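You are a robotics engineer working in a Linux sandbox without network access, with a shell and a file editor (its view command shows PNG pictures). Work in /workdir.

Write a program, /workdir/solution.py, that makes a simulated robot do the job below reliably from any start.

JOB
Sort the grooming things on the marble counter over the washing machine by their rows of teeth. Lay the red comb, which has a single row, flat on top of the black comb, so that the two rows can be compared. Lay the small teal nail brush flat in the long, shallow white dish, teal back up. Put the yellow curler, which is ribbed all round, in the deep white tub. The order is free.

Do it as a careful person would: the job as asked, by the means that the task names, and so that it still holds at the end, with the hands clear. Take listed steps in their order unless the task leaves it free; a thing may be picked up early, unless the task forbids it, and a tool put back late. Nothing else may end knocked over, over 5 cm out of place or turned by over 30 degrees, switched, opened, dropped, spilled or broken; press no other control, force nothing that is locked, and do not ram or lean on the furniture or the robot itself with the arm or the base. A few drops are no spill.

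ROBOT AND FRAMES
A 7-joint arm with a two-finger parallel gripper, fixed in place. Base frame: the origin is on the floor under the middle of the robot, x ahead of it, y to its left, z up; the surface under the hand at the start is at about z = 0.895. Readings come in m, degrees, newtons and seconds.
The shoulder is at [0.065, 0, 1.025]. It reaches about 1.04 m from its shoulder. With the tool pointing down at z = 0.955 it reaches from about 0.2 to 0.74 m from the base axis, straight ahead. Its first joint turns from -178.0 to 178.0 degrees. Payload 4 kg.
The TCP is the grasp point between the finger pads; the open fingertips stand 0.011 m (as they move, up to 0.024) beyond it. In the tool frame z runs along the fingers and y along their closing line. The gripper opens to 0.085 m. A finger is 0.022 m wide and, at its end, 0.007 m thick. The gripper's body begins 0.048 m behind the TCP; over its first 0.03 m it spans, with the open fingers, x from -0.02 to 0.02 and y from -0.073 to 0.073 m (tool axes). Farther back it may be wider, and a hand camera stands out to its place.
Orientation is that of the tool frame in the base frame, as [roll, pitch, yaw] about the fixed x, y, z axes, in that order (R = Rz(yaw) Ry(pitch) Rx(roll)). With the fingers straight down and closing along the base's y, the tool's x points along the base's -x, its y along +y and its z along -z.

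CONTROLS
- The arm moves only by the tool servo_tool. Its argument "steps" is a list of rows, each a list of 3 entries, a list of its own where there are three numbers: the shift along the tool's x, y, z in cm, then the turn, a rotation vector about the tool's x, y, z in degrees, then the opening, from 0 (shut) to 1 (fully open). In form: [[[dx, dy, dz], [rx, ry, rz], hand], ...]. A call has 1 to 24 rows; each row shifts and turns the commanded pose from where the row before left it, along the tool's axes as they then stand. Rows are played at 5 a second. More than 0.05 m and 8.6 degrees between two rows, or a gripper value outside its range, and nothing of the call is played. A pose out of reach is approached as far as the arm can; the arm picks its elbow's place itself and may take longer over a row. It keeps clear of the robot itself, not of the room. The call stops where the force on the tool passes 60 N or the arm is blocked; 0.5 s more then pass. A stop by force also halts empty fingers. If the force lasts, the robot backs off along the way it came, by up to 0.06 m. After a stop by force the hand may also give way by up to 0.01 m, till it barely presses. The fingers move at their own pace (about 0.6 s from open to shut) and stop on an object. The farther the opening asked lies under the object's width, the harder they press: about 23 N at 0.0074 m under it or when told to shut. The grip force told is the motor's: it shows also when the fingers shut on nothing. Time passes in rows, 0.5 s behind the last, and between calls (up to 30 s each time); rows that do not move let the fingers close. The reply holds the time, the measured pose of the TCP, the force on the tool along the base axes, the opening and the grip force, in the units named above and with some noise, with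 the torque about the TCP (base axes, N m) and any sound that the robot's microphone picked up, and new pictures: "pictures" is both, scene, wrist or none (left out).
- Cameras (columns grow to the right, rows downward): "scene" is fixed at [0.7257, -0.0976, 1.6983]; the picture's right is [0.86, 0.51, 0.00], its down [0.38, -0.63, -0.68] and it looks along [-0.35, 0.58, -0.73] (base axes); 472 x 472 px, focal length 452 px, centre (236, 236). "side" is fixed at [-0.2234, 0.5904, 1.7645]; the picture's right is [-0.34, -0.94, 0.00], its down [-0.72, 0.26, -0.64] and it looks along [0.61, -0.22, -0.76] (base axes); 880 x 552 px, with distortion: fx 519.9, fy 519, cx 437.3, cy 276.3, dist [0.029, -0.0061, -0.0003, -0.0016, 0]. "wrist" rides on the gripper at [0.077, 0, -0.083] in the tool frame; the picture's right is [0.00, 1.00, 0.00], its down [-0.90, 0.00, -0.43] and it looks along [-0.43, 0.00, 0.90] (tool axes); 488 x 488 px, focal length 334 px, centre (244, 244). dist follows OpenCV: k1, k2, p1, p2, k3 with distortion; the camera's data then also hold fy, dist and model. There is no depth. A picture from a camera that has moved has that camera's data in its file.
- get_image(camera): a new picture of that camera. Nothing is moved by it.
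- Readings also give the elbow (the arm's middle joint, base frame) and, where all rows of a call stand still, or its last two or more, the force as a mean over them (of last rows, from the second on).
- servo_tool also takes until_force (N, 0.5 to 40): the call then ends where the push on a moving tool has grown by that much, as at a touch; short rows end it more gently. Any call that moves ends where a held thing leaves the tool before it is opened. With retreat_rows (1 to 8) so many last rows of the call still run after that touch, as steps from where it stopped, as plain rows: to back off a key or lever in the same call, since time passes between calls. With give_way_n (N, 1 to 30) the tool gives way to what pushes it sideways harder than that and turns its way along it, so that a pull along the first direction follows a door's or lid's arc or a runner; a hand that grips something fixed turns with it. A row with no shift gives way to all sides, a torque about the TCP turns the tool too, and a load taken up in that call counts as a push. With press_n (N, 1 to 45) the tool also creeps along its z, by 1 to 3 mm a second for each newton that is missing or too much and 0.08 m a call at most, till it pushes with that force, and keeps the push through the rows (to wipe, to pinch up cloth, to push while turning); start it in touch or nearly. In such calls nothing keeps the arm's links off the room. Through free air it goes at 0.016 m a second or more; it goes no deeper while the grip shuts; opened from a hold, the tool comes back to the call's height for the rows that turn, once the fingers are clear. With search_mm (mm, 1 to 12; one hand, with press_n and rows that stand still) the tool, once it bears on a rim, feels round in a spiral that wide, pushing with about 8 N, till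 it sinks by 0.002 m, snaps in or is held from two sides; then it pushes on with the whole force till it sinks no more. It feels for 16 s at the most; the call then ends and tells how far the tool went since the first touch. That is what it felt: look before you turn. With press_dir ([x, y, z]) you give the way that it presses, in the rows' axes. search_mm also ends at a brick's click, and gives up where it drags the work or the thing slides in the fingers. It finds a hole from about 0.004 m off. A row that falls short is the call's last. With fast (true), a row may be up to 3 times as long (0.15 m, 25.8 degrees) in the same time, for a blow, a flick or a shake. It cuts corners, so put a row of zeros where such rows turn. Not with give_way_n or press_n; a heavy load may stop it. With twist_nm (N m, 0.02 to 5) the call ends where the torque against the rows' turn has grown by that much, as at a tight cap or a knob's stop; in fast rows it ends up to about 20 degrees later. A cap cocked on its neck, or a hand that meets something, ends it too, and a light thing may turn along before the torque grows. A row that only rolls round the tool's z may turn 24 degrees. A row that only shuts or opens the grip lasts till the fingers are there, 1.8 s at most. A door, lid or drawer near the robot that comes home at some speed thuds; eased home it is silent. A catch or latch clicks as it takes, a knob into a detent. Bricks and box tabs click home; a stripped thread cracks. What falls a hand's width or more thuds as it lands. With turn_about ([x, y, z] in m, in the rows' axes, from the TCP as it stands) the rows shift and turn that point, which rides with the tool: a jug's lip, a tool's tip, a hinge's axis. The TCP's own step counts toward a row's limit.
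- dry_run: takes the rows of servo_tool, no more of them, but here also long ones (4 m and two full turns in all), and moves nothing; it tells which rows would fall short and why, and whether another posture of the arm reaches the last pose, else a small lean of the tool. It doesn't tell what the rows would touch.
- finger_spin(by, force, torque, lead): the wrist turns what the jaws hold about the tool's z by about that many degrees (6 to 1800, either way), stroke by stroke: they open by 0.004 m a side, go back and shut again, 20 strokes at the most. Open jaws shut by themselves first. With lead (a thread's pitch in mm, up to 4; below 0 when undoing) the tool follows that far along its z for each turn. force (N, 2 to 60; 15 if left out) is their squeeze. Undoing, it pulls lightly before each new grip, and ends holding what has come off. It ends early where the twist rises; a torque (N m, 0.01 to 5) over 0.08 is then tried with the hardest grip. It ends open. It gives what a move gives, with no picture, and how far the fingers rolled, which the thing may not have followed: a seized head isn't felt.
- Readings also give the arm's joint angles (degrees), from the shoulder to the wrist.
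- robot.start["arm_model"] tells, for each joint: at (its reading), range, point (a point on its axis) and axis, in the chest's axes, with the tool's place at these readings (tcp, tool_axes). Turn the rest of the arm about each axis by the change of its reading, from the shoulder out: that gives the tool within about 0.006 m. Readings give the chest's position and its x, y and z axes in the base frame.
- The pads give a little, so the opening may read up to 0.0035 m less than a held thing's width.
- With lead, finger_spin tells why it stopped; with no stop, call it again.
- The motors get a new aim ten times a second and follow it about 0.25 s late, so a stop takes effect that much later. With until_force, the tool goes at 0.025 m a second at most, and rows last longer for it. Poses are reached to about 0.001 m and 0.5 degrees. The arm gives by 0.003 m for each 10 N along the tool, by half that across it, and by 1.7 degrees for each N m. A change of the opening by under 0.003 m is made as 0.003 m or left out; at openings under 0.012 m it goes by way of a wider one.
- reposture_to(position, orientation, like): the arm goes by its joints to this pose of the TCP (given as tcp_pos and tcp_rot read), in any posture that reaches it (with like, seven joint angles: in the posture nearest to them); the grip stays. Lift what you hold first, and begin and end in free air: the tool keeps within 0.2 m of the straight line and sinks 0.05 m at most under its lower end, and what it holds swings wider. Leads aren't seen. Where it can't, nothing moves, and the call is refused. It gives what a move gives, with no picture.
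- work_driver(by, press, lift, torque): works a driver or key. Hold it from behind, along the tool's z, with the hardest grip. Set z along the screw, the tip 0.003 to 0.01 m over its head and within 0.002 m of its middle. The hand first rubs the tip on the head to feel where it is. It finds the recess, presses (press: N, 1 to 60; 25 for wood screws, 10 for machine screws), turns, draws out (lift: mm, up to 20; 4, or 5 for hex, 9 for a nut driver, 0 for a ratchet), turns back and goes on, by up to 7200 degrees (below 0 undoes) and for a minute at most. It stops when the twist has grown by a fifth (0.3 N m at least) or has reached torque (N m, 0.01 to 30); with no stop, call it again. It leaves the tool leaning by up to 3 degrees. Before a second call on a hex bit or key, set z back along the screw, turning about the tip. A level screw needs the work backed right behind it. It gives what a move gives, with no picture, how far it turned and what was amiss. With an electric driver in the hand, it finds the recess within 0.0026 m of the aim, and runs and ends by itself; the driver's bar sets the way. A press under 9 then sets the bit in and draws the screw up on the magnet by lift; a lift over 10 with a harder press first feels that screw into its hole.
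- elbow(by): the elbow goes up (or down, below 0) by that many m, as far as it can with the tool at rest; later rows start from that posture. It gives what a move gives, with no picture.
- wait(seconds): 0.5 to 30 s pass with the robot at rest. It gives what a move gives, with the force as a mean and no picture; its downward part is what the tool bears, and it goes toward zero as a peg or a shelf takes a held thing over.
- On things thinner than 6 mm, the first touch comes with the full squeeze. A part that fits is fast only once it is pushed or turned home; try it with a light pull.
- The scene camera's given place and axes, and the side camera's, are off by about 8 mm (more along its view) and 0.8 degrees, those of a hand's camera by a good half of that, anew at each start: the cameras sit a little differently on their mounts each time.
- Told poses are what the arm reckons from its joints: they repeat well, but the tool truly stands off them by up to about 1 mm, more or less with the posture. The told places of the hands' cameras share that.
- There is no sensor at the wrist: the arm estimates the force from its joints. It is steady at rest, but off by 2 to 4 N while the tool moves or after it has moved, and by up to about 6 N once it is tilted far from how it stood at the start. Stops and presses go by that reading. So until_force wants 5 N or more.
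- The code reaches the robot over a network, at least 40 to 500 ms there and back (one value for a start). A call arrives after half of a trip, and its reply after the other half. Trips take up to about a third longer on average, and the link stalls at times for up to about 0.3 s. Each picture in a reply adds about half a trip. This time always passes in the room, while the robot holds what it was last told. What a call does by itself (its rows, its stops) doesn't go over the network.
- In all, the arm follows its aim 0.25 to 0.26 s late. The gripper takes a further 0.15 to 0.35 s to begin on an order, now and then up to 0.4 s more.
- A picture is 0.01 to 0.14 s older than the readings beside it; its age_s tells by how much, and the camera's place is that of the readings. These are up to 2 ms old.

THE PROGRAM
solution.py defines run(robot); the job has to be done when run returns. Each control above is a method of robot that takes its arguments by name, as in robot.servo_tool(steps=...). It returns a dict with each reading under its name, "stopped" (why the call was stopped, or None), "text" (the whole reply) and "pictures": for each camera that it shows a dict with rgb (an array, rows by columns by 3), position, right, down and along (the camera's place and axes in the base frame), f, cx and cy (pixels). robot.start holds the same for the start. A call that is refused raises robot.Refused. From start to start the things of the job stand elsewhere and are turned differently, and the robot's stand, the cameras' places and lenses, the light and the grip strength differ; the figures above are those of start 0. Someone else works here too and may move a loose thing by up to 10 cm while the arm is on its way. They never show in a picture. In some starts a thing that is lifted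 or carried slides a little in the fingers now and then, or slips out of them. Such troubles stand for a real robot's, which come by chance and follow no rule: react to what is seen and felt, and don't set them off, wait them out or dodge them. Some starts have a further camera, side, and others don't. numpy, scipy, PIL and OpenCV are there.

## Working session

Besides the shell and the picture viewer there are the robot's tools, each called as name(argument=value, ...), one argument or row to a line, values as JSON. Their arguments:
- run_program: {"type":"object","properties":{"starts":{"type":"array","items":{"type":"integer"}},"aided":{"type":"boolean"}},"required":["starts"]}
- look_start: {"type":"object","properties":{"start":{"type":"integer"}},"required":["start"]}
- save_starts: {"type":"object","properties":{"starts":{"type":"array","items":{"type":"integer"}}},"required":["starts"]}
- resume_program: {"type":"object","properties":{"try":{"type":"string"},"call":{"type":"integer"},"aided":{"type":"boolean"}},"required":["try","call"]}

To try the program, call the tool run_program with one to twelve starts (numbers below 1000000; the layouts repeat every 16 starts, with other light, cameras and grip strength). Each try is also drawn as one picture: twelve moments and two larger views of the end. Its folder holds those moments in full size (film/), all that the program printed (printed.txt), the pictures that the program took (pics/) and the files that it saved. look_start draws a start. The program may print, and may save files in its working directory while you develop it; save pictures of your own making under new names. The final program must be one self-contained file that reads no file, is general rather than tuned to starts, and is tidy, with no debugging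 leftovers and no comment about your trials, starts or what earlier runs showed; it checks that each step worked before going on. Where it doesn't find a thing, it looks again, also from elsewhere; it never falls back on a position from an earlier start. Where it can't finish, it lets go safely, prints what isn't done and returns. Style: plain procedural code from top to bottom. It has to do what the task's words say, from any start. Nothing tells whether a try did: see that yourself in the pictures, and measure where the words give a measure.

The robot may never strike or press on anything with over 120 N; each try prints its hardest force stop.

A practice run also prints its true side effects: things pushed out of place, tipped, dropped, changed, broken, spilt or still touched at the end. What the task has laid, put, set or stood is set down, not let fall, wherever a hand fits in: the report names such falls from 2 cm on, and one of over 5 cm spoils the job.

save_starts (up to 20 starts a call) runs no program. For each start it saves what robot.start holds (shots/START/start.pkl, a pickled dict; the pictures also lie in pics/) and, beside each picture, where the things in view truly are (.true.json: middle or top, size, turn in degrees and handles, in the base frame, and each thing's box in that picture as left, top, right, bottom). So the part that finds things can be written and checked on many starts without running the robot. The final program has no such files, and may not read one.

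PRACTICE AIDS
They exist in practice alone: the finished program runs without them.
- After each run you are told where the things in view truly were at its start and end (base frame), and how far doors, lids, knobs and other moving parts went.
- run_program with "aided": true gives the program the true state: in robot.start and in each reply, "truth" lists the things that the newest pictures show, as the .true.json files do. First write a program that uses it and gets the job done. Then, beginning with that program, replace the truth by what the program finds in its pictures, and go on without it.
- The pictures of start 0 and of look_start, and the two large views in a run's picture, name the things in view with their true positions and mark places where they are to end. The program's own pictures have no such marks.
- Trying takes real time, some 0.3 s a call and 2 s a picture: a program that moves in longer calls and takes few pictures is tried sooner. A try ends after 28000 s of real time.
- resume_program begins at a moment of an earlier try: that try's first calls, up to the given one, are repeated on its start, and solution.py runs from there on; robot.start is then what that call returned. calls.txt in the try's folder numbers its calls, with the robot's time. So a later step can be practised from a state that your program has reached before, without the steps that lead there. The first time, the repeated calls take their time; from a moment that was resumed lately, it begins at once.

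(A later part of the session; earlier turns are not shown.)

```bash
cd /workdir; cat dev/prog.py | head -480
```

```text
"""Put the yellow curler in the tub, the nail brush in the dish and the red comb on the black one.

Everything is found with the hand camera, whose mount is first calibrated on the marble's pattern.
Lengths are in m, angles in degrees. A hand pose is (TCP, yaw, tilt): the tool's x, on which side
the camera sits, points to the azimuth yaw, and the fingers lean that way by tilt.
"""
import cv2
import numpy as np
from scipy.ndimage import gaussian_filter1d, minimum_filter1d
from scipy.optimize import least_squares, minimize
from scipy.spatial import cKDTree
from scipy.spatial.transform import Rotation

UP = np.array([0.0, 0.0, 1.0])
STILL = ((0.0, 0.0, 0.0), (0.0, 0.0, 0.0))
COUNTER = 0.895
WALL_TOP = COUNTER + 0.4  # nothing at the back of the counter stands taller
FLOOR = 0.004  # thickness of the tub's and the dish's floor
DISH_FLOOR = np.array([0.166, 0.068])
EDGE_DEPTHS = (0.0008, 0.002, 0.004)  # how far to either side of an outline colours are compared
ROUNDS, TRIES = 14, 4

SHOULDER = np.array([0.06, 0.0, 1.025])
UPPER_ARM, FOREARM, HAND = 0.4208, 0.3143, 0.3096
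STRETCH = 0.72  # the farthest that the wrist is meant to go from the shoulder
OPEN = 0.085
# Balls that cover the camera, the gripper and the wrist: x, y, z in the tool frame, and radius.
HAND_BALLS = np.array([[0.085, 0.02, -0.09, 0.03], [0.085, -0.02, -0.09, 0.03], [-0.05, 0.0, -0.1, 0.03],
                       [0.0, 0.035, -0.06, 0.03], [0.0, -0.035, -0.06, 0.03], [0.0, 0.0, -0.2, 0.055],
                       [0.0, 0.0, -0.31, 0.06]])
# Where the counter is looked over from: azimuth, reach, z, yaw less azimuth, and tilt.
LOOKOUTS = [(45, 0.40, 1.18, 100, 0), (87, 0.48, 1.31, 0, 20), (68, 0.50, 1.33, 0, 22),
            (47, 0.50, 1.33, 0, 30), (27, 0.50, 1.33, 0, 28), (40, 0.44, 1.15, -70, 0)]

# The part of each thing that shows its colour: length, width and corner radius at its top, how far
# its foot is set in, and its bottom and top, measured from the thing's middle.
SHAPES = {
    "tub": ("white", 0.158, 0.123, 0.018, 0.011, -0.039, 0.039),
    "dish": ("white", 0.188, 0.090, 0.016, 0.0, 0.003, 0.006),
    "purple curler": ("purple", 0.035, 0.035, 0.0175, 0.0, -0.030, 0.030),
    "curler": ("yellow", 0.0366, 0.0366, 0.0183, 0.0, -0.030, 0.030),
    "brush": ("teal", 0.079, 0.0335, 0.012, 0.0, 0.004, 0.015),
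    "red comb": ("red", 0.169, 0.0295, 0.002, 0.0, -0.001, 0.001),
    "black comb": ("black", 0.169, 0.029, 0.002, 0.0, -0.001, 0.001),
}
# The ways in which a thing can rest: its roll about its x and the height of its middle.
STANCES = {
    "red comb": [(0, 0.002)],
    "black comb": [(0, 0.002)],
    "brush": [(0, 0.016), (78, 0.016), (-78, 0.016), (180, 0.016)],
    "curler": [(0, 0.030), (90, 0.018)],
    "purple curler": [(0, 0.034)],
    "dish": [(0, 0.006)],
    "tub": [(0, 0.039)],
}


class Setback(Exception):
    """A step didn't work out, so the counter has to be looked over again."""


# ---------------------------------------------------------------- geometry

def wrap(angle):
    return (angle + 180.0) % 360.0 - 180.0


def heading(yaw):
    return np.array([np.cos(np.radians(yaw)), np.sin(np.radians(yaw)), 0.0])


def turned(yaw, pitch=0.0, roll=0.0):
    return Rotation.from_euler("ZYX", [yaw, pitch, roll], degrees=True).as_matrix()


def tool_axes(yaw, tilt):
    return turned(yaw, -tilt, 180.0)


def azimuth(point):
    return np.degrees(np.arctan2(point[1] - SHOULDER[1], point[0] - SHOULDER[0]))


def reach(point):
    return np.hypot(*(point - SHOULDER)[:2])


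def polar(angle, radius, z):
    return np.append((SHOULDER + radius * heading(angle))[:2], z)


def fingertip(gap):
    """How far the fingertips stand beyond the TCP; they swing out on their links as they shut."""
    return np.sqrt(0.0575 ** 2 - (gap / 2 - 0.0057) ** 2) - 0.033


def corners(name):
    """Points whose convex hull is the coloured part of a thing, in the thing's own frame."""
    _, length, width, radius, inset, bottom, top = SHAPES[name]
    angles = np.radians(np.arange(7.5, 360, 15))
    ring = np.column_stack([np.cos(angles), np.sin(angles)])
    centres = np.sign(ring) * [length / 2 - radius, width / 2 - radius]
    return np.vstack([np.insert(centres + r * ring, 2, z, axis=1)
                      for r, z in ((radius, top), (radius - inset, bottom))])


def patch(xs, ys, z=0.0):
    """A level grid of points."""
    return np.stack(np.broadcast_arrays(xs[None, :], ys[:, None], z), axis=-1)


def placed(thing, points):
    """Points of a thing's own frame in the base frame."""
    return points @ turned(thing["yaw"], 0.0, thing["roll"]).T + thing["at"]


def relative(thing, points):
    """Points of the base frame along and across a thing, from its middle."""
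    return (points - thing["at"]) @ turned(thing["yaw"])


def reversed_pose(thing):
    """The same pose, told from the thing's other end."""
    roll = -thing["roll"] if 0 < abs(thing["roll"]) < 90 else thing["roll"]
    return dict(thing, yaw=thing["yaw"] + 180, roll=roll)


# ---------------------------------------------------------------- pictures

def ramp(value, low, high):
    return np.clip((value - low) / (high - low), 0.0, 1.0).astype(np.float32)


def colour_maps(rgb):
    """How much each pixel looks like each material, with the marble as the colour reference."""
    image = cv2.GaussianBlur(rgb.astype(np.float32) / 255, (0, 0), 0.7)
    hue, saturation, value = cv2.split(cv2.cvtColor(image, cv2.COLOR_RGB2HSV))
    hue = (hue + 60) % 360 - 60
    chroma = saturation * value
    stone = (hue > 10) & (hue < 42) & (saturation > 0.3) & (value > 0.25)
    if stone.sum() < 2000:
        stone_hue, stone_value = 25.0, 0.6
    else:
        stone_hue, stone_value = np.median(hue[stone]), np.median(value[stone])
    around = cv2.resize(cv2.medianBlur(rgb[::8, ::8].max(axis=2), 21), rgb.shape[1::-1]) / 255
    light = value / np.maximum(around, 0.6 * stone_value)
    coloured = ramp(chroma, 0.03, 0.08)
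    red = ramp(hue / stone_hue, 0.55, 0.3) * ramp(saturation, 0.15, 0.35) * ramp(hue, -35, -20)
    yellow = ramp(saturation * hue / 60, 0.34, 0.46) * ramp(hue - stone_hue, 3, 11)
    maps = {
        "red": red * coloured,
        "yellow": yellow * ramp(hue, 80, 70) * coloured,
        "teal": ramp(abs(hue - 176), 32, 20) * ramp(saturation, 0.1, 0.22) * ramp(chroma, 0.01, 0.04),
        "purple": ramp(abs(hue - 268), 32, 22) * ramp(saturation, 0.25, 0.45),
        "white": ramp(saturation, 0.33, 0.15) * ramp(light, 0.3, 0.5),
    }
    grey = ramp(chroma / stone_value, 0.25, 0.1) * ramp(light, 0.95, 0.7)
    maps["black"] = np.maximum(ramp(light, 0.55, 0.3), 0.8 * grey)
    stone = ramp(abs(hue - stone_hue), 22, 14) * ramp(saturation, 0.15, 0.3) * ramp(light, 0.25, 0.45)
    maps["marble"] = stone * (1 - maps["red"]) * (1 - maps["yellow"])
    return maps


def project(view, points):
    local = (points - view["origin"]) @ view["axes"]
    return local[..., :2] / np.maximum(local[..., 2:], 0.005) * view["f"] + view["centre"]


def unproject(view, pixels, z):
    rays = np.insert((pixels - view["centre"]) / view["f"], 2, 1.0, axis=1) @ view["axes"].T
    return view["origin"] + rays * ((z - view["origin"][2]) / rays[:, 2:])


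def sample(image, pixels):
    pixels = np.atleast_3d(pixels.T).T.astype(np.float32)
    return cv2.remap(image, pixels[..., 0], pixels[..., 1], cv2.INTER_LINEAR)


def mounted(view, mount):
    """The view from the camera's true place: the told one, shifted and turned by mount."""
    origin, axes = view["told"]
    return dict(view, origin=origin + axes @ mount[:3],
                axes=axes @ Rotation.from_rotvec(mount[3:]).as_matrix())


def tool_pose(reply):
    axes = Rotation.from_euler("xyz", reply["tcp_rot"], degrees=True).as_matrix()
    return np.array(reply["tcp_pos"], dtype=float), axes


def make_view(reply, mount):
    """A hand camera picture with its colour maps and a map of where the fingers leave it clear."""
    picture = reply["pictures"]["wrist"]
    axes = np.column_stack([picture["right"], picture["down"], picture["along"]])
    view = colour_maps(picture["rgb"])
    view.update(told=(np.array(picture["position"]), axes), f=picture["f"],
                centre=np.array([picture["cx"], picture["cy"]]) - 0.5,
                grey=cv2.cvtColor(picture["rgb"], cv2.COLOR_RGB2GRAY).astype(np.float32))
    view = mounted(view, mount)
    tcp, tool = tool_pose(reply)
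    half, tip = reply["finger_gap"] / 2, fingertip(reply["finger_gap"])
    pad = [(0.012, half - 0.001, tip + 0.002), (0.012, half + 0.009, tip + 0.002),
           (0.012, half - 0.001, tip - 0.04), (0.015, half + 0.03, tip - 0.047)]
    links = [(0.021, half, tip - 0.037), (0.021, half + 0.03, tip - 0.046),
             (0.021, 0.004, -0.075), (0.021, 0.075, -0.07)]
    view["clear"] = np.ones_like(view["grey"])
    for part in (pad, links):
        for side in (-1, 1):
            points = np.array([(x * k, y * side, z) for x, y, z in part for k in (-1, 1)])
            hull = cv2.convexHull(project(view, points @ tool.T + tcp).astype(np.int32))
            cv2.fillConvexPoly(view["clear"], hull, 0.0)
    return view


def without(view, colour):
    """The view with whatever has that colour counted as hiding what lies under it."""
    cover = (view[colour] > 0.5).astype(np.uint8)
    cover = cv2.morphologyEx(cover, cv2.MORPH_OPEN, np.ones((2, 2), np.uint8))
    cover = cv2.morphologyEx(cover, cv2.MORPH_CLOSE, np.ones((13, 13), np.uint8))
    return dict(view, clear=view["clear"] * (1 - cv2.dilate(cover, np.ones((5, 5), np.uint8))))


def seen(views, key, points):
    """One map of each view at a grid of points, and how clearly each view shows them."""
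    pixels = [project(view, points) for view in views]
    return (np.array([sample(view[key], p) for view, p in zip(views, pixels)]),
            np.array([sample(view["clear"], p) for view, p in zip(views, pixels)]))


def share(views, key, points, unseen=0.0):
    """The mean of one map at a grid of points, or unseen where no view shows them."""
    values, clear = seen(views, key, points)
    return ((values * clear).sum() + unseen) / (clear.sum() + 1)


# ---------------------------------------------------------------- calibration

def marble_features(view):
    """Keypoints of the picture as laid flat on the counter: places, pixels and descriptors."""
    cell = 0.0013
    steps = np.arange(-0.15, 0.95, cell)
    pixels = project(view, patch(steps, steps, COUNTER))
    usable = sample(cv2.blur(view["marble"], (9, 9)) * view["clear"], pixels) > 0.6
    sift = cv2.SIFT_create(2500, contrastThreshold=0.02, enable_precise_upscale=True)
    keys, descriptors = sift.detectAndCompute(sample(view["grey"], pixels).astype(np.uint8),
                                              usable.astype(np.uint8))
    places = steps[0] + cell * np.array([key.pt for key in keys]).reshape(-1, 2)
    return places, project(view, np.insert(places, 2, COUNTER, axis=1)), descriptors


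def calibrate(views):
    """The camera's mounting error that makes the views of the marble agree, and the spots at which
    they do agree, which are bare counter."""
    features = [marble_features(view) for view in views]
    pairs = []
    for i, (places_i, pixels_i, descriptors_i) in enumerate(features):
        for j, (places_j, pixels_j, descriptors_j) in enumerate(features[:i]):
            if min(len(places_i), len(places_j)) < 20:
                continue
            near = np.linalg.norm(places_i[:, None] - places_j[None], axis=2) < 0.04
            found = cv2.BFMatcher().knnMatch(descriptors_i, descriptors_j, 2, near.astype(np.uint8))
            found = [m[0] for m in found if len(m) == 2 and m[0].distance < 0.65 * m[1].distance]
            if len(found) > 15:
                pairs.append((i, pixels_i[[m.queryIdx for m in found]],
                              j, pixels_j[[m.trainIdx for m in found]]))
    if len(pairs) < 3:
        return None

    def spots(x, most):
        moved = [mounted(view, x) for view in views]
        return [np.vstack([unproject(moved[pair[k]], pair[k + 1][::1 + len(pair[1]) // most],
                                     COUNTER)[:, :2] for pair in pairs]) for k in (0, 2)]

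    def misfit(x):
        first, second = spots(x, 100)
        return np.append((first - second).ravel() / 0.0007, x / ([0.005] * 3 + [0.008] * 3))

    x = np.zeros(6)
    for loss in ("soft_l1", "cauchy"):
        x = least_squares(misfit, x, loss=loss, x_scale=0.003).x
    first, second = spots(x, 10000)
    return x, first[np.linalg.norm(first - second, axis=1) < 0.002]


def free_reach(bare):
    """For each whole degree of azimuth, how far out the counter is free of anything tall."""
    offsets = bare - SHOULDER[:2]
    offsets = offsets[cKDTree(bare).query(bare, k=4)[0][:, -1] < 0.02]
    angles, radii = np.degrees(np.arctan2(offsets[:, 1], offsets[:, 0])), np.hypot(*offsets.T)
    return np.array([radii[abs(wrap(angles - a)) < 1.5].max(initial=0.55) for a in range(360)])


# ---------------------------------------------------------------- finding things

def outline_match(views, name, middle, axes, depths=EDGE_DEPTHS):
    """The colour contrast (0 to 1) along the outline that the thing would have in this pose,
    and the part of that outline that is in sight."""
    colour = SHAPES[name][0]
    points = corners(name) @ axes.T + middle
    total = weight = 0.0
    for view in views:
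        if abs(project(view, middle) - view["centre"]).max() > 1.3 * view["centre"][0]:
            continue
        hull = cv2.convexHull(project(view, points).astype(np.float32))[:, 0]
        hull = np.vstack([hull, hull[:1]])
        run = np.append(0.0, np.cumsum(np.linalg.norm(np.diff(hull, axis=0), axis=1)))
        stations = np.linspace(0, run[-1], 160, endpoint=False)
        rim = np.column_stack([np.interp(stations, run, hull[:, k]) for k in (0, 1)])
        along = np.roll(rim, -1, axis=0) - np.roll(rim, 1, axis=0)
        outward = along[:, ::-1] * [1, -1] / (np.linalg.norm(along, axis=1, keepdims=True) + 1e-6)
        scale = view["f"] / max((middle - view["origin"]) @ view["axes"][:, 2], 0.05)
        offsets = np.maximum(np.array(depths) * scale, 0.8)[:, None, None] * outward
        clear = sample(view["clear"], rim - offsets) * sample(view["clear"], rim + offsets)
        contrast = sample(view[colour], rim - offsets) - sample(view[colour], rim + offsets)
        total += (contrast * clear).mean()
        weight += clear.mean()
    return total / (weight + 0.05), weight


def fit_outline(views, name, pose_of, steps, stiffness):
    """The parameters, in units of steps, at which pose_of gives the outline that matches best."""
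    def cost(x, depths):
        return np.dot(stiffness, x ** 2) - outline_match(views, name, *pose_of(x * steps), depths)[0]

    x = np.zeros(len(steps))
    for size, depths in ((1.2, (0.002, 0.005, 0.009)), (0.4, EDGE_DEPTHS)):
        simplex = x + size * np.vstack([np.zeros(len(x)), np.eye(len(x))])
        x = minimize(cost, x, (depths,), method="Nelder-Mead",
                     options={"initial_simplex": simplex, "xatol": size / 15, "fatol": 0.003}).x
    return x * steps


def search(views, name, roll, height, middle, span):
    """The likeliest poses near middle: the thing's footprint has its colour there, and marble lies
    around it."""
    colour = SHAPES[name][0]
    points = corners(name) @ turned(0.0, 0.0, roll).T
    low, high = points.min(axis=0), points.max(axis=0)
    size = (high - low)[:2]
    cell = 0.0025
    steps = np.arange(-span, span, cell)
    grid = patch(middle[0] + steps, middle[1] + steps,
                 COUNTER + height + high[2] * (0.5 if roll else 0.9))
    values, clear = seen(views, colour, grid)
    if colour == "white":
        mean = np.where(clear > 0.5, values, 1.0).min(axis=0)  # glare moves from view to view
    else:
        mean = (values * clear).sum(axis=0) / (clear.sum(axis=0) + 1e-6)
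    known = (clear.max(axis=0) > 0.5).astype(np.float32)
    marble = (seen(views, "marble", grid)[0] * clear).max(axis=0)
    half = int((np.hypot(*size) / 2 + 0.015) / cell)
    kernel = patch(*[np.arange(-half, half + 1) * cell] * 2)
    yaws = range(0, 180, 5 if size.max() > 0.1 else 10) if np.ptp(size) > 0.01 else [0]
    scores = []
    for yaw in yaws:
        beyond = (abs(kernel @ turned(yaw))[..., :2] - size / 2).max(axis=-1)
        inside, band = [(m / m.sum()).astype(np.float32)
                        for m in (beyond < 0, (beyond > 0.003) & (beyond < 0.014))]
        cover, colour_in, band_cover, colour_out, marble_out = [
            cv2.filter2D(image * known, -1, weights, borderType=cv2.BORDER_CONSTANT)
            for image, weights in ((1, inside), (mean, inside), (1, band), (mean, band), (marble, band))]
        band_cover = np.maximum(band_cover, 0.4)
        contrast = colour_in / np.maximum(cover, 0.6) - colour_out / band_cover
        scores.append(contrast * (0.4 + 0.6 * marble_out / band_cover))
    best, turn = np.max(scores, axis=0), np.argmax(scores, axis=0)
    least = max(0.05, 0.6 * best.max())
    poses = []
    while len(poses) < 3 and best.max() > least:
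        index = np.unravel_index(best.argmax(), best.shape)
        yaw = yaws[turn[index]]
        spot = grid[index] - heading(yaw + 90) * (low[1] + high[1]) / 2
        poses.append({"at": np.append(spot[:2], COUNTER + height), "yaw": yaw, "roll": roll})
        best[np.linalg.norm(grid - grid[index], axis=-1) < size.max() / 2] = 0.0
    return poses


def likeness(views, name, thing):
    """How far the thing's inner details and surroundings fit its pose, from 0 to 1."""
    if name == "black comb":
        length = np.linspace(-0.08, 0.08, 30)
        sides = [placed(thing, patch(length, side * np.linspace(0.02, 0.035, 4))) for side in (1, -1)]
        return ramp(min(share(views, "marble", side, unseen=1.0) for side in sides), -0.2, 0.4)
    if name == "curler" and thing["roll"] == 0:
        ring = np.array([[heading(angle) for angle in range(0, 360, 30)]])
        hole, rim = [share(views, "grey", thing["at"] + 0.03 * UP + radius * ring)
                     for radius in (0.003, 0.013)]
        return ramp(hole / (rim + 1), 1.2, 0.75)
    if name == "brush":
        line = patch(np.linspace(-0.022, 0.022, 12), np.linspace(-0.004, 0.004, 3))
        if thing["roll"] == 0:
            return share(views, "teal", placed(thing, line + 0.016 * UP))
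        bristles = placed(thing, line + [0, 0.012 * np.sin(np.radians(thing["roll"])), -0.012])
        return (1 - share(views, "teal", bristles)) * (0.6 + 0.4 * share(views, "white", bristles))
    return 1.0


def refine(views, name, guess):
    """The pose near a guess that fits the views, with how well it fits."""
    roll = guess["roll"]
    start = np.append(guess["at"][:2], COUNTER + dict(STANCES[name])[roll])
    yaw, yaw_step = (0.0, 0.0) if "curler" in name and roll == 0 else (guess["yaw"], 5.0)
    x = fit_outline(views, name, lambda x: (start + [x[0], x[1], 0.0], turned(yaw + x[2], 0.0, roll)),
                    np.array([0.004, 0.004, yaw_step]), np.zeros(3))
    thing = {"at": start + [x[0], x[1], 0.0], "yaw": yaw + x[2], "roll": roll, "views": views}
    match, sight = outline_match(views, name, thing["at"], turned(thing["yaw"], 0.0, roll))
    return dict(thing, match=match * likeness(views, name, thing), sight=sight)


def teeth_side(comb):
    """Over 0 where the comb's teeth lie on its +y side, from the ripple along either side."""
    ripple = []
    for side in (1, -1):
        strip = patch(np.arange(-0.075, 0.075, 0.0004), side * np.linspace(0.007, 0.012, 8), 0.002)
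        grey, clear = seen(comb["views"], "grey", placed(comb, strip))
        profiles = np.log(grey.mean(axis=1) + 10)
        fine = gaussian_filter1d(profiles, 1) - gaussian_filter1d(profiles, 4)
        whole = minimum_filter1d(clear.min(axis=1), 21)
        ripple.append((abs(fine) * whole).sum() / (whole.sum() + 50) + 1e-4)
    return np.log(ripple[0] / ripple[1])


def lies_in(s, thing, holder):
    """Whether a thing's middle is within the outline of the tub or the dish."""
    return holder in s["things"] and bool(
        (abs(relative(s["things"][holder], thing["at"]))[:2] < np.array(SHAPES[holder][1:3]) / 2).all())


def on_counter(s, name, thing):
    """Rules out look-alikes that are painted on the basket or the rack."""
    if name in ("tub", "dish") or lies_in(s, thing, "tub") or lies_in(s, thing, "dish"):
        return True
    return reach(thing["at"]) < min(0.72, s["free"][round(azimuth(thing["at"]))] + 0.05)


def locate(s, views, name, middle, span):
    """The pose of a thing within span of middle, or None where the views don't show it.
    A comb's yaw is the one that has its teeth on its -y side."""
    last = s["things"].get(name)
    if name == "black comb":
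        views = [without(view, "red") for view in views]
    guesses = [pose for stance in STANCES[name] for pose in search(views, name, *stance, middle, span)]
    fits = [refine(views, name, guess) for guess in guesses + ([last] if last else [])]
    fits = [fit for fit in fits if fit["match"] > 0.28 and fit["sight"] > 0.3 * np.sqrt(len(views))
            and on_counter(s, name, fit)]
    if not fits:
        return None
    thing = max(fits, key=lambda fit: fit["match"] * np.sqrt(min(fit["sight"], 3))
                * (1.15 if last and last["views"] and fit["roll"] == last["roll"] else 1.0))
    if last and abs(wrap(thing["yaw"] - last["yaw"])) > 90:
        thing = reversed_pose(thing)
    if "comb" in name and teeth_side(thing) > (0.7 if last else 0.0):
        thing = reversed_pose(thing)
    return thing


# ---------------------------------------------------------------- the arm's limits and the room

def stretch(tcp, yaw, tilt):
    """How far the wrist is from the shoulder."""
    return np.linalg.norm(tcp - HAND * tool_axes(yaw, tilt)[:, 2] - SHOULDER)


def posture(tcp, yaw, tilt):
    """The joint angles for a hand pose, with the elbow straight up."""
    axes = tool_axes(yaw, tilt)
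    wrist = tcp - HAND * axes[:, 2]
    cosine = (stretch(tcp, yaw, tilt) ** 2 - UPPER_ARM ** 2 - FOREARM ** 2) / (2 * UPPER_ARM * FOREARM)
    bend = np.arccos(np.clip(cosine, -1.0, 1.0))
    lift = np.arctan2(reach(wrist), wrist[2] - SHOULDER[2]) - np.arctan2(
        FOREARM * np.sin(bend), UPPER_ARM + FOREARM * np.cos(bend))
    forearm = turned(azimuth(wrist), np.degrees(lift + bend))
    a, b, c = Rotation.from_matrix(forearm.T @ axes).as_euler("ZYZ", degrees=True)
    return np.array([azimuth(wrist), np.degrees(lift), 0.0, np.degrees(bend), -a, b, wrap(180 - c)])


def strain(tcp, yaw, tilt):
    """How awkward a hand pose is for the arm; about 1 where it nears a limit."""
    joints = posture(tcp, yaw, tilt)
    excess = [(stretch(tcp, yaw, tilt) - STRETCH) / 0.004, (8 - joints[1]) / 20,
              (joints[3] - 130) / 4, (joints[5] - 105) / 4, (abs(joints[6]) - 150) / 15]
```

```bash
cd /workdir; cat dev/prog.py | tail -n +481
```

```text
    return np.maximum(excess, 0.0).sum() + 0.4 * (joints[6] / 180) ** 2


def clearance(s, tcp, yaw, tilt):
    """The gap between the hand and the tall things at the back of the counter."""
    centres = HAND_BALLS[:, :3] @ tool_axes(yaw, tilt).T + tcp
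    gaps = s["walls"].query(centres[:, :2])[0] - HAND_BALLS[:, 3]
    return gaps[centres[:, 2] < WALL_TOP].min(initial=1.0)


def effort(s, tcp, yaw, tilt):
    """The cost of a hand pose, by which the program chooses between ways to do a step."""
    return strain(tcp, yaw, tilt) + max(0.0, 0.04 - clearance(s, tcp, yaw, tilt)) / 0.02


def map_walls(s, free):
    s["free"] = free
    s["walls"] = cKDTree([polar(angle, free[angle] + more, 0.0)[:2]
                          for angle in range(360) for more in np.arange(0.0, 0.4, 0.02)])


def within_reach(tcp, yaw, tilt):
    """The spot drawn in toward the robot as far as the arm's length asks."""
    while stretch(tcp, yaw, tilt) > STRETCH + 0.005 and reach(tcp) > 0.3:
        tcp = tcp - 0.003 * heading(azimuth(tcp))
    return tcp


# ---------------------------------------------------------------- moving

def hand_pose(s):
    tcp, axes = tool_pose(s["reply"])
    return (tcp, np.degrees(np.arctan2(axes[0, 1], -axes[1, 1])),
            np.degrees(np.arctan2(axes[2, 0], -axes[2, 2])))


def holds(s):
    """Whether the thing that was gripped is still between the fingers."""
    return bool(s["held"]) and abs(s["reply"]["finger_gap"] - s["held"]["grip"]["width"]) < 0.006


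def play(s, rows, picture=False, **guard):
    """Run servo rows with the present opening. Tells whether a guard ended them at a touch."""
    for first in range(0, len(rows), 24):
        last = first + 24 >= len(rows)
        steps = [[list(shift), list(turn), s["gap"] / OPEN] for shift, turn in rows[first:first + 24]]
        s["reply"] = s["robot"].servo_tool(steps=steps, pictures="wrist" if picture and last else "none",
                                           **guard)
        stopped = s["reply"]["stopped"]
        if s["held"] and not holds(s):
            raise Setback(f"the {s['held']['name']} slipped out of the fingers")
        if stopped and guard and "as much as was asked" in stopped:
            return True
        if stopped:
            raise Setback(stopped)
    return False


def move(s, way, step, picture=False, **guard):
    """Go through hand poses on straight lines, by step a row. Tells whether it ended at a touch."""
    tcp, axes = tool_pose(s["reply"])
    rows = []
    for goal, yaw, tilt in way:
        turn = Rotation.from_matrix(axes.T @ tool_axes(yaw, tilt)).as_rotvec(degrees=True)
        count = int(np.ceil(max(np.linalg.norm(goal - tcp) / step, np.linalg.norm(turn) / 7.5, 0.1)))
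        for _ in range(count):
            rows.append((axes.T @ (goal - tcp) / count * 100, turn / count))
            axes = axes @ Rotation.from_rotvec(turn / count, degrees=True).as_matrix()
        tcp = goal
    touched = play(s, rows + [STILL], picture, **guard)
    if not touched and np.linalg.norm(hand_pose(s)[0] - tcp) > 0.008:
        raise Setback("the arm fell short of its aim")
    return touched


def set_gap(s, gap, picture=False):
    s["gap"] = gap
    play(s, [STILL] * 3, picture)


def rise(s, by):
    tcp, yaw, tilt = hand_pose(s)
    way = [tcp + min(by, 0.025) * UP] + [within_reach(tcp + by * UP, yaw, tilt)] * (by > 0.025)
    move(s, [(spot, yaw, tilt) for spot in way], 0.015)


def route(s, goal, yaw, tilt, height):
    """Hand poses to goal round the robot, no lower than height. The wrist unwinds on the way, and
    the hand is drawn in from the tall things while it swings."""
    tcp, yaw_now, tilt_now = hand_pose(s)
    wrist = s["reply"]["joint angles"][6]
    twist_now = wrist + wrap(yaw_now - azimuth(tcp) - wrist)
    twist = wrap(yaw - azimuth(goal))
    if abs(twist) > 170 and twist * twist_now < 0:
        twist -= 360 * np.sign(twist)
    start = np.array([azimuth(tcp), reach(tcp), max(tcp[2], height), twist_now, tilt_now])
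    end = np.array([azimuth(goal), reach(goal), max(goal[2], height), twist, tilt])
    count = int(max(abs(end[0] - start[0]) / 6, abs(end[3] - start[3]) / 22))
    stations = [start] + list(np.linspace(start, end, count + 2 if count else 0)) + [end]
    way = []
    for k, (angle, radius, z, twist, lean) in enumerate(stations):
        while (0 < k < len(stations) - 1 and radius > 0.36
               and clearance(s, polar(angle, radius, z), angle + twist, lean) < 0.025):
            radius -= 0.01
        way.append((within_reach(polar(angle, radius, z), angle + twist, lean), angle + twist, lean))
    return way + [(goal, yaw, tilt)]


def travel(s, goal, yaw, tilt, picture=False):
    """Take the empty hand to a pose, passing over everything that stands on the counter."""
    move(s, route(s, within_reach(goal, yaw, tilt), yaw, tilt, COUNTER + 0.125), 0.035, picture)


def lower(s, goal, yaw, tilt, step=0.005, picture=False):
    """Go down gently. A touch far above the goal is tried once more, as the force reading wanders."""
    for _ in range(2):
        touched = move(s, [(goal, yaw, tilt)], step, picture, until_force=6)
        if not touched or hand_pose(s)[0][2] - goal[2] < 0.015:
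            return touched
        rise(s, 0.004)
    raise Setback("something is in the way under the hand")


# ---------------------------------------------------------------- looking

def look(s):
    """The hand camera's view from where the hand stands."""
    if "wrist" not in (s["reply"].get("pictures") or {}):
        play(s, [STILL], picture=True)
    return make_view(s["reply"], s["mount"])


def known(s, name):
    if name not in s["things"]:
        raise Setback(f"the {name} isn't in sight")
    return s["things"][name]


def track(s, name):
    """Find a thing anew near its last place. Tells whether it was seen."""
    thing = locate(s, [look(s)], name, known(s, name)["at"], 0.18)
    if thing:
        s["things"][name] = thing
    return thing is not None


def shift_between(name, old, new):
    """How far the farthest-moved point of a thing is from where it was."""
    return np.linalg.norm(placed(old, corners(name)) - placed(new, corners(name)), axis=1).max()


def survey(s, turn):
    """Look the counter over and find everything. Each turn looks from somewhere else."""
    home, yaw = polar(45, 0.40, 1.18), 145.0
    if turn:
        travel(s, home, yaw, 0.0)
    s["reply"] = s["robot"].reposture_to(position=home.tolist(), orientation=[180.0, 0.0, yaw],
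                                         like=posture(home, yaw, 0.0).tolist())
    s["gap"] = OPEN
    pictures = []
    for angle, radius, z, twist, tilt in LOOKOUTS:
        angle += (0, -7, 4)[turn % 3]
        travel(s, polar(angle, radius, z), angle + twist + (0, 15, -15)[turn % 3], tilt, picture=True)
        pictures.append(s["reply"])
    if not s["mount"].any():
        calibration = calibrate([make_view(reply, s["mount"]) for reply in pictures])
        if calibration is None:
            raise Setback("the marble's pattern isn't clear enough to calibrate the camera")
        s["mount"] = calibration[0]
        map_walls(s, free_reach(calibration[1]))
    s["views"] = [make_view(reply, s["mount"]) for reply in pictures]
    for name in SHAPES:
        thing = locate(s, s["views"], name, polar(50, 0.55, 0.0), 0.48)
        if thing:
            s["things"][name] = thing
        elif name in ("curler", "brush", "red comb"):
            s["things"].pop(name, None)


def inspect(s, name):
    """Look at a thing from close above it."""
    middle = known(s, name)["at"]
    twist = wrap(hand_pose(s)[1] - azimuth(hand_pose(s)[0]))
    over = np.append(middle[:2], 2 * middle[2] - COUNTER + 0.11)
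    poses = [(over - back * heading(azimuth(over)), azimuth(over) + turn, tilt)
             for back in (0.0, 0.04) for turn in range(-150, 151, 30) for tilt in (0, 10, 20)]
    s["gap"] = OPEN
    travel(s, *min(poses, key=lambda pose: effort(s, *pose) + np.linalg.norm(pose[0] - over) * 3
                   + abs(wrap(pose[1] - azimuth(over)) - twist) / 500 + pose[2] / 50), picture=True)
    return track(s, name)


# ---------------------------------------------------------------- taking and setting down

def grip_pose(thing, grip):
    """The hand pose for a grip, which tells: the hand's turn against the thing, its tilt, where the
    fingertips go (ahead of the thing's middle, and over the counter), and the thing's width."""
    yaw = thing["yaw"] + grip["turn"]
    tips = np.append(thing["at"][:2], COUNTER + grip["height"]) + grip["ahead"] * heading(yaw)
    return tips - fingertip(grip["width"]) * tool_axes(yaw, grip["tilt"])[:, 2], yaw, grip["tilt"]


def close_in(s, name, choose_grip):
    """Bring the open fingers round a thing in stages. It is looked at in each, and followed if it
    has moved."""
    grip, stage = choose_grip(s), 0
    for _ in range(16):
        before = s["things"][name]
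        tcp, yaw, tilt = grip_pose(before, grip)
        if stage == 0:
            s["gap"] = OPEN
            travel(s, tcp + 0.1 * UP, yaw, max(tilt, 0.0), picture=True)
            s["gap"] = grip["gap"]
        elif stage == 1:
            lower(s, within_reach(tcp + 0.05 * UP, yaw, tilt), yaw, max(tilt, 0.0), picture=True)
        else:
            move(s, [(within_reach(tcp + 0.05 * UP, yaw, tilt), yaw, tilt)], 0.01)
            lower(s, tcp + grip.get("feel", 0.0) * UP, yaw, tilt, picture=tilt >= 0)
            if tilt < 0:
                return grip
        in_sight = track(s, name)
        if stage == 0 and not in_sight or s["things"][name]["roll"] != before["roll"]:
            raise Setback(f"the {name} no longer lies as it did")
        if not in_sight or shift_between(name, before, s["things"][name]) > (0.015, 0.006, 0.01)[stage]:
            if stage == 2:
                rise(s, 0.05)
            grip, stage = choose_grip(s), 0
        elif stage < 2:
            stage += 1
        else:
            s["things"][name] = before
            return grip
    raise Setback(f"the {name} doesn't stay in place")


def fit_in_hand(s):
    """How the held thing looks shifted along the pads (x, z) and pivoted between them."""
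    held = s["held"]
    tcp, tool = tool_pose(s["reply"])

    def pose_of(x):
        return (tcp + tool @ (held["offset"] + [x[0], x[3], x[1]]),
                tool @ turned(0.0, x[2]) @ held["axes"])

    return fit_outline([look(s)], held["name"], pose_of, np.array([0.006, 0.003, 5.0, 0.001]),
                       np.array([0.003, 0.005, 0.005, 0.01]))[:3]


def take(s, name, choose_grip):
    """Grip a thing and note how it sits in the hand."""
    grip = close_in(s, name, choose_grip)
    thing = s["things"][name]
    tcp, yaw, tilt = grip_pose(thing, grip)
    if grip.get("feel"):
        if lower(s, tcp - 0.009 * UP, yaw, tilt, step=0.001):
            tcp[2] = hand_pose(s)[0][2] + 0.002
        move(s, [(tcp, yaw, tilt)], 0.005)
    elif hand_pose(s)[0][2] > tcp[2] + 0.002:
        rise(s, 0.002)
    set_gap(s, 0.0, picture=True)
    tcp, tool = tool_pose(s["reply"])
    s["held"] = {"name": name, "grip": grip, "from": hand_pose(s), "pivot": 0.0,
                 "offset": (thing["at"] - tcp) @ tool * [1, 0, 1],
                 "axes": tool.T @ turned(thing["yaw"], 0.0, thing["roll"])}
    if not holds(s):
        raise Setback(f"the fingers didn't get hold of the {name}")
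    s["held"]["first fit"] = fit_in_hand(s)
    return grip


def mind_slide(s):
    """Allow for how the held thing has slid and pivoted since it was gripped."""
    held = s["held"]
    change = fit_in_hand(s) - held["first fit"]
    along, down, pivot = change * (abs(change) > [0.003, 0.005, 7.0])  # less is the fit's own scatter
    held["offset"] = held["offset"] + [along, 0.0, down]
    held["axes"] = turned(0.0, pivot) @ held["axes"]
    held["pivot"] += pivot


def pose_holding(s, middle, yaw, tilt):
    """The hand pose that has the held thing's middle at that spot."""
    return middle - tool_axes(yaw, tilt) @ s["held"]["offset"], yaw, tilt


def carry(s, middle, yaw, tilt, picture=False):
    """Take the held thing's middle to a spot, just high enough to pass over what is on the way."""
    held = s["held"]
    goal = pose_holding(s, middle, yaw, tilt)
    stops = [hand_pose(s)[0]] + [pose[0] for pose in route(s, *goal, held["from"][0][2])]
    path = cKDTree(np.linspace(stops[:-1], stops[1:], 8).reshape(-1, 3)[:, :2])
    headroom = 0.024
    for name, thing in s["things"].items():
        outline = placed(thing, corners(name))
        if (name != held["name"] and not lies_in(s, thing, "tub")
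                and path.query(outline[:, :2])[0].min() < SHAPES[held["name"]][1] / 2 + 0.035):
            headroom = max(headroom, outline[:, 2].max() - COUNTER + 0.012)
    move(s, route(s, *goal, held["from"][0][2] + headroom), 0.02, picture)


def release(s):
    """Open the fingers just clear of the thing and lift them off it."""
    gap = min(s["reply"]["finger_gap"] + 0.008, OPEN)
    s["held"] = None
    set_gap(s, gap)
    rise(s, 0.08)


def set_down(s, middle, yaw, tilt):
    """Lower the held thing till it rests with its middle at that spot, and let go."""
    held = s["held"]
    tcp, yaw, tilt = pose_holding(s, middle, yaw, tilt - np.clip(held["pivot"], -12, 12))
    if not lower(s, tcp + 0.006 * UP, yaw, tilt):
        lower(s, tcp - 0.007 * UP, yaw, tilt, step=0.001)
    release(s)
    s["things"][held["name"]].update(at=middle, yaw=yaw - held["grip"]["turn"], views=[])


def let_go(s):
    """After a setback: put whatever is still held back where it was taken, and lift the hand."""
    try:
        if holds(s):
            tcp, yaw, tilt = s["held"]["from"]
            headroom = 0.095 if lies_in(s, {"at": hand_pose(s)[0]}, "tub") else 0.045
            move(s, route(s, tcp + 0.015 * UP, yaw, tilt, tcp[2] + headroom), 0.02)
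            lower(s, tcp - 0.003 * UP, yaw, tilt, step=0.002)
    except (Setback, s["robot"].Refused) as trouble:
        print("Setback:", trouble)
    try:
        release(s)
    except (Setback, s["robot"].Refused) as trouble:
        print("Setback:", trouble)


# ---------------------------------------------------------------- righting a toppled thing

def bare_share(views, points):
    """The part of these points at which some view shows marble."""
    marble, clear = seen(views, "marble", points)
    return (marble * clear).max(axis=0).mean()


def clear_spot(s, name):
    """A bare part of the counter with room for the hand to swing over it."""
    def cost(spot):
        around = spot + patch(np.linspace(-0.07, 0.07, 15), np.linspace(-0.07, 0.07, 15))
        tall = [np.linalg.norm(thing["at"] - spot) for other, thing in s["things"].items()
                if other != name and thing["at"][2] > COUNTER + 0.01]
        swings = [effort(s, spot + 0.04 * UP, azimuth(spot) + side, tilt)
                  for side in (90, -90) for tilt in (-35, 55)]
        return 15 * (1 - bare_share(s["views"], around)) + 3 * ramp(np.array(tall), 0.2, 0.14).sum() + max(swings)

    return min((polar(angle, radius, COUNTER) for angle in range(25, 81, 4)
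                for radius in np.arange(0.36, 0.55, 0.03)), key=cost)


def toppled_grip(s, name):
    """A grip from straight above across a lying curler or a brush that isn't on its bristles."""
    turn, width = (90, 0.036) if name == "curler" else (0, 0.034)
    grips = [{"turn": turn + flip, "tilt": 0.0, "ahead": 0.0, "height": 0.007, "width": width,
              "gap": 0.055} for flip in (0, 180)]
    return min(grips, key=lambda grip: effort(s, *grip_pose(s["things"][name], grip)))


def turning_grip(s, name):
    """A grip from which raising the hand's tilt rolls the thing toward upright."""
    thing = s["things"][name]
    if name == "curler":
        grip = {"ahead": 0.0105, "height": 0.0115, "width": 0.036, "gap": 0.06}
    elif thing["roll"] == 180:
        grip = {"ahead": -0.002, "height": 0.0095, "width": 0.080, "gap": OPEN}
    else:
        grip = {"ahead": 0.0035, "height": 0.013, "width": 0.080, "gap": OPEN}
    turns = (90, -90) if thing["roll"] in (90, 180) else (-90 * np.sign(thing["roll"]),)
    return min((dict(grip, turn=turn, tilt=-35.0) for turn in turns),
               key=lambda grip: effort(s, *grip_pose(thing, grip)))


def set_upright(s, name):
    """Move a toppled thing to a clear spot and roll it upright there by quarter turns."""
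    spot = clear_spot(s, name)
    middle = spot + (s["things"][name]["at"][2] - COUNTER) * UP
    take(s, name, lambda s: toppled_grip(s, name))
    yaws = (90, -90) if name == "curler" else (0,)
    yaw = min((azimuth(spot) + turn for turn in yaws), key=lambda yaw: effort(s, middle, yaw, 0.0))
    carry(s, middle + 0.02 * UP, yaw, 0.0)
    set_down(s, middle, yaw, 0.0)
    for _ in range(3):
        if not inspect(s, name):
            break
        thing = s["things"][name]
        if thing["roll"] == 0:
            return
        take(s, name, lambda s: turning_grip(s, name))
        _, yaw, tilt = hand_pose(s)
        tilt += min(90, abs(thing["roll"]) + 2)
        middle = np.append(s["things"][name]["at"][:2], COUNTER + STANCES[name][0][1] + 0.001)
        rise(s, 0.03)
        move(s, [pose_holding(s, middle + 0.02 * UP, yaw, tilt)], 0.01)
        set_down(s, middle, yaw, tilt)
    raise Setback(f"the {name} didn't come upright")


# ---------------------------------------------------------------- the curler

def tub_plan(s):
    """Where the curler's middle goes, in the half of the tub that the purple one leaves free, and
    the yaw and tilt with which the hand gets over the rim."""
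    tub = known(s, "tub")
    yaw = tub["yaw"] + 180 * (abs(wrap(tub["yaw"] - azimuth(tub["at"]))) > 90)
    taken = s["things"].get("purple curler", tub)["at"] - tub["at"]
    middle = tub["at"] + (0.016 if taken @ heading(yaw) < -0.01 else -0.016) * heading(yaw)
    middle[2] = COUNTER + FLOOR + 0.03
    over = middle + 0.125 * UP
    tilt = next((tilt for tilt in range(14, 44) if stretch(over, yaw, tilt) < STRETCH + 0.004), 44)
    return middle, yaw, tilt


def inspect_tub(s):
    middle, yaw, tilt = tub_plan(s)
    s["gap"] = 0.06
    travel(s, middle + 0.145 * UP, yaw, tilt + 3, picture=True)
    if not track(s, "tub"):
        raise Setback("the tub isn't where it was")
    for name in ("purple curler", "curler"):
        thing = locate(s, [look(s)], name, middle, 0.09)
        if thing:
            s["things"][name] = thing
        elif name in s["things"] and lies_in(s, s["things"][name], "tub"):
            del s["things"][name]


def curler_grip(s):
    """A grip with the tilt that the tub asks for, so shallow that the finger links stay over its rim."""
    tilt = tub_plan(s)[2]
    free_length = 0.040 * np.cos(np.radians(tilt)) - 0.0135 * np.sin(np.radians(tilt))
    height = 2 * STANCES["tub"][0][1] - FLOOR - free_length
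    grips = [{"turn": turn, "tilt": tilt, "ahead": 0.005, "height": height, "width": 0.037, "gap": 0.06}
             for turn in range(0, 360, 10)]
    return min(grips, key=lambda grip: effort(s, *grip_pose(s["things"]["curler"], grip)))


def curler_done(s):
    return "curler" in s["things"] and lies_in(s, s["things"]["curler"], "tub")


def curler_job(s):
    inspect_tub(s)
    if curler_done(s):
        return False
    if known(s, "curler")["roll"]:
        set_upright(s, "curler")
    tilt = take(s, "curler", curler_grip)["tilt"]
    middle, yaw, _ = tub_plan(s)
    porch = middle - 0.13 * heading(azimuth(middle))
    carry(s, porch + 0.02 * UP, yaw, tilt, picture=True)
    mind_slide(s)
    move(s, [pose_holding(s, spot + 0.088 * UP, yaw, tilt) for spot in (porch, middle)], 0.02, picture=True)
    if not track(s, "tub"):
        raise Setback("the tub isn't where it was")
    if "purple curler" in s["things"]:
        track(s, "purple curler")
    mind_slide(s)
    middle, yaw, _ = tub_plan(s)
    move(s, [pose_holding(s, middle + 0.085 * UP, yaw, tilt)], 0.02)
    set_down(s, middle, yaw, tilt)
    inspect_tub(s)
    if not curler_done(s):
        raise Setback("the curler isn't in the tub")
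    return True


# ---------------------------------------------------------------- the brush

def dish_plan(s, tilt):
    """The spot for the brush's middle and the hand's yaw there, with their cost."""
    dish = known(s, "dish")
    plans = []
    for along in np.linspace(-0.024, 0.024, 7):
        middle = np.append(placed(dish, np.array([along, 0.0, 0.0]))[:2], COUNTER + FLOOR + 0.016)
        for yaw in (dish["yaw"], dish["yaw"] + 180):
            plans.append((effort(s, middle + 0.04 * UP, yaw, tilt) + 20 * abs(along), middle, yaw))
    return min(plans, key=lambda plan: plan[0])


def brush_grip(s):
    """A grip across the brush's back, tilted only where the arm needs that."""
    brush = s["things"]["brush"]
    grips = [{"turn": turn, "tilt": tilt, "ahead": 0.0, "height": 0.015, "width": 0.034, "gap": 0.055}
             for turn in (0, 180) for tilt in (0.0, 10.0, 20.0)]
    return min(grips, key=lambda grip: effort(s, *grip_pose(brush, grip)) + grip["tilt"] / 10
               + dish_plan(s, grip["tilt"])[0])


def brush_done(s):
    brush, dish = s["things"].get("brush"), s["things"].get("dish")
    if not brush or not dish or brush["roll"]:
        return False
    return bool((abs(relative(dish, placed(brush, corners("brush"))))[:, :2] < DISH_FLOOR / 2).all())


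def brush_job(s):
    known(s, "dish")
    if not inspect(s, "brush"):
        raise Setback("the brush isn't where it was")
    if brush_done(s):
        return False
    if s["things"]["brush"]["roll"]:
        set_upright(s, "brush")
    tilt = take(s, "brush", brush_grip)["tilt"]
    for _ in range(3):
        before = s["things"]["dish"]
        _, middle, yaw = dish_plan(s, tilt)
        carry(s, middle + 0.02 * UP, yaw, tilt, picture=True)
        if not track(s, "dish"):
            break
        dish = s["things"]["dish"]
        if shift_between("dish", before, dish) < 0.012:
            mind_slide(s)
            middle = np.append(placed(dish, relative(before, middle))[:2], middle[2])
            set_down(s, middle, yaw + dish["yaw"] - before["yaw"], tilt)
            if inspect(s, "brush") and brush_done(s):
                return True
            raise Setback("the brush doesn't lie flat in the dish")
    raise Setback("the dish isn't where it was")


# ---------------------------------------------------------------- the combs

def red_hides_black(s):
    red, black = s["things"].get("red comb"), s["things"].get("black comb")
    return bool(red and black) and np.linalg.norm(red["at"] - black["at"]) < 0.04


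def comb_grip(s):
    """The end that the camera faces and the place along the comb that suit both taking and laying."""
    red, black = s["things"]["red comb"], s["things"]["black comb"]

    def cost(grip):
        along = grip["ahead"] * np.cos(np.radians(grip["turn"]))
        fingers = patch(along + np.linspace(-0.014, 0.014, 10),
                        np.outer((-1, 1), np.linspace(0.019, 0.032, 5)).ravel())
        return 15 * abs(along) + sum(
            effort(s, *grip_pose(comb, grip)) + 8 * (1 - bare_share(s["views"] + comb["views"], placed(comb, fingers)))
            for comb in (red, black))

    grip = min(({"turn": turn, "tilt": 0.0, "ahead": ahead, "height": 0.0005, "width": 0.030, "gap": 0.044,
                 "feel": 0.005} for turn in (0, 180) for ahead in np.linspace(-0.04, 0.04, 9)), key=cost)
    if (abs(relative(black, grip_pose(red, grip)[0]))[:2] < [0.095, 0.024]).all():
        grip.update(height=0.0055, feel=0.0)  # the black comb is under it and must stay down
    return grip


def comb_done(s):
    """The red comb covers the black one's place, teeth the same way, and no black shows round it."""
    red, black = s["things"].get("red comb"), s["things"].get("black comb")
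    if not red or not black or not red["views"]:
        return False
    along, across, _ = abs(relative(black, red["at"]))
    if along > 0.008 or across > 0.004 or abs(wrap(red["yaw"] - black["yaw"])) > 3:
        return False
    length, width = np.linspace(-0.08, 0.08, 30), np.linspace(-0.01, 0.01, 6)
    margins = [grid for side in (1, -1) for grid in (patch(length, side * np.linspace(0.021, 0.025, 3)),
                                                     patch(side * np.linspace(0.095, 0.1, 3), width))]
    return max(share(red["views"], "black", placed(red, grid)) for grid in margins) < 0.5


def comb_job(s):
    known(s, "red comb")
    if not red_hides_black(s) and not inspect(s, "black comb"):
        raise Setback("the black comb isn't where it was")
    if not inspect(s, "red comb"):
        raise Setback("the red comb isn't where it was")
    if comb_done(s):
        return False
    grip = take(s, "red comb", comb_grip)
    for _ in range(3):
        before = s["things"]["black comb"]
        yaw = before["yaw"] + grip["turn"]
        beside = min((before["at"] + side * heading(yaw + 90) + 0.028 * UP for side in (0.045, -0.045)),
                     key=lambda spot: effort(s, *pose_holding(s, spot, yaw, 0.0)) + reach(spot))
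        carry(s, beside, yaw, 0.0, picture=True)
        if not track(s, "black comb"):
            break
        black = s["things"]["black comb"]
        if shift_between("black comb", before, black) < 0.012:
            mind_slide(s)
            middle, yaw = black["at"] + 0.004 * UP, black["yaw"] + grip["turn"]
            carry(s, middle + 0.02 * UP, yaw, 0.0)
            set_down(s, middle, yaw, 0.0)
            if inspect(s, "red comb") and comb_done(s):
                return True
            raise Setback("the red comb doesn't lie squarely on the black one")
    raise Setback("the black comb isn't where it was")


# ---------------------------------------------------------------- the whole job

def run(robot):
    jobs = {"the curler in the tub": (curler_job, curler_done),
            "the brush in the dish": (brush_job, brush_done),
            "the red comb on the black one": (comb_job, comb_done)}
    s = {"robot": robot, "reply": robot.start, "gap": OPEN, "held": None, "things": {},
         "mount": np.zeros(6)}
    map_walls(s, np.full(360, 0.55))
    setbacks = dict.fromkeys(jobs, 0)
    for turn in range(ROUNDS):
        aim = None
        try:
            survey(s, turn)
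            handled = False
            for aim, (job, done) in jobs.items():
                if not done(s) and setbacks[aim] < TRIES:
                    handled |= job(s)
            if not handled:
                break
        except (Setback, robot.Refused) as trouble:
            print("Setback:", trouble)
            if aim:
                setbacks[aim] += 1
            let_go(s)
    missing = [aim for aim, (_, done) in jobs.items() if not done(s)]
    print("Not done: " + ", ".join(missing) if missing else "All three things are in their places.")
```

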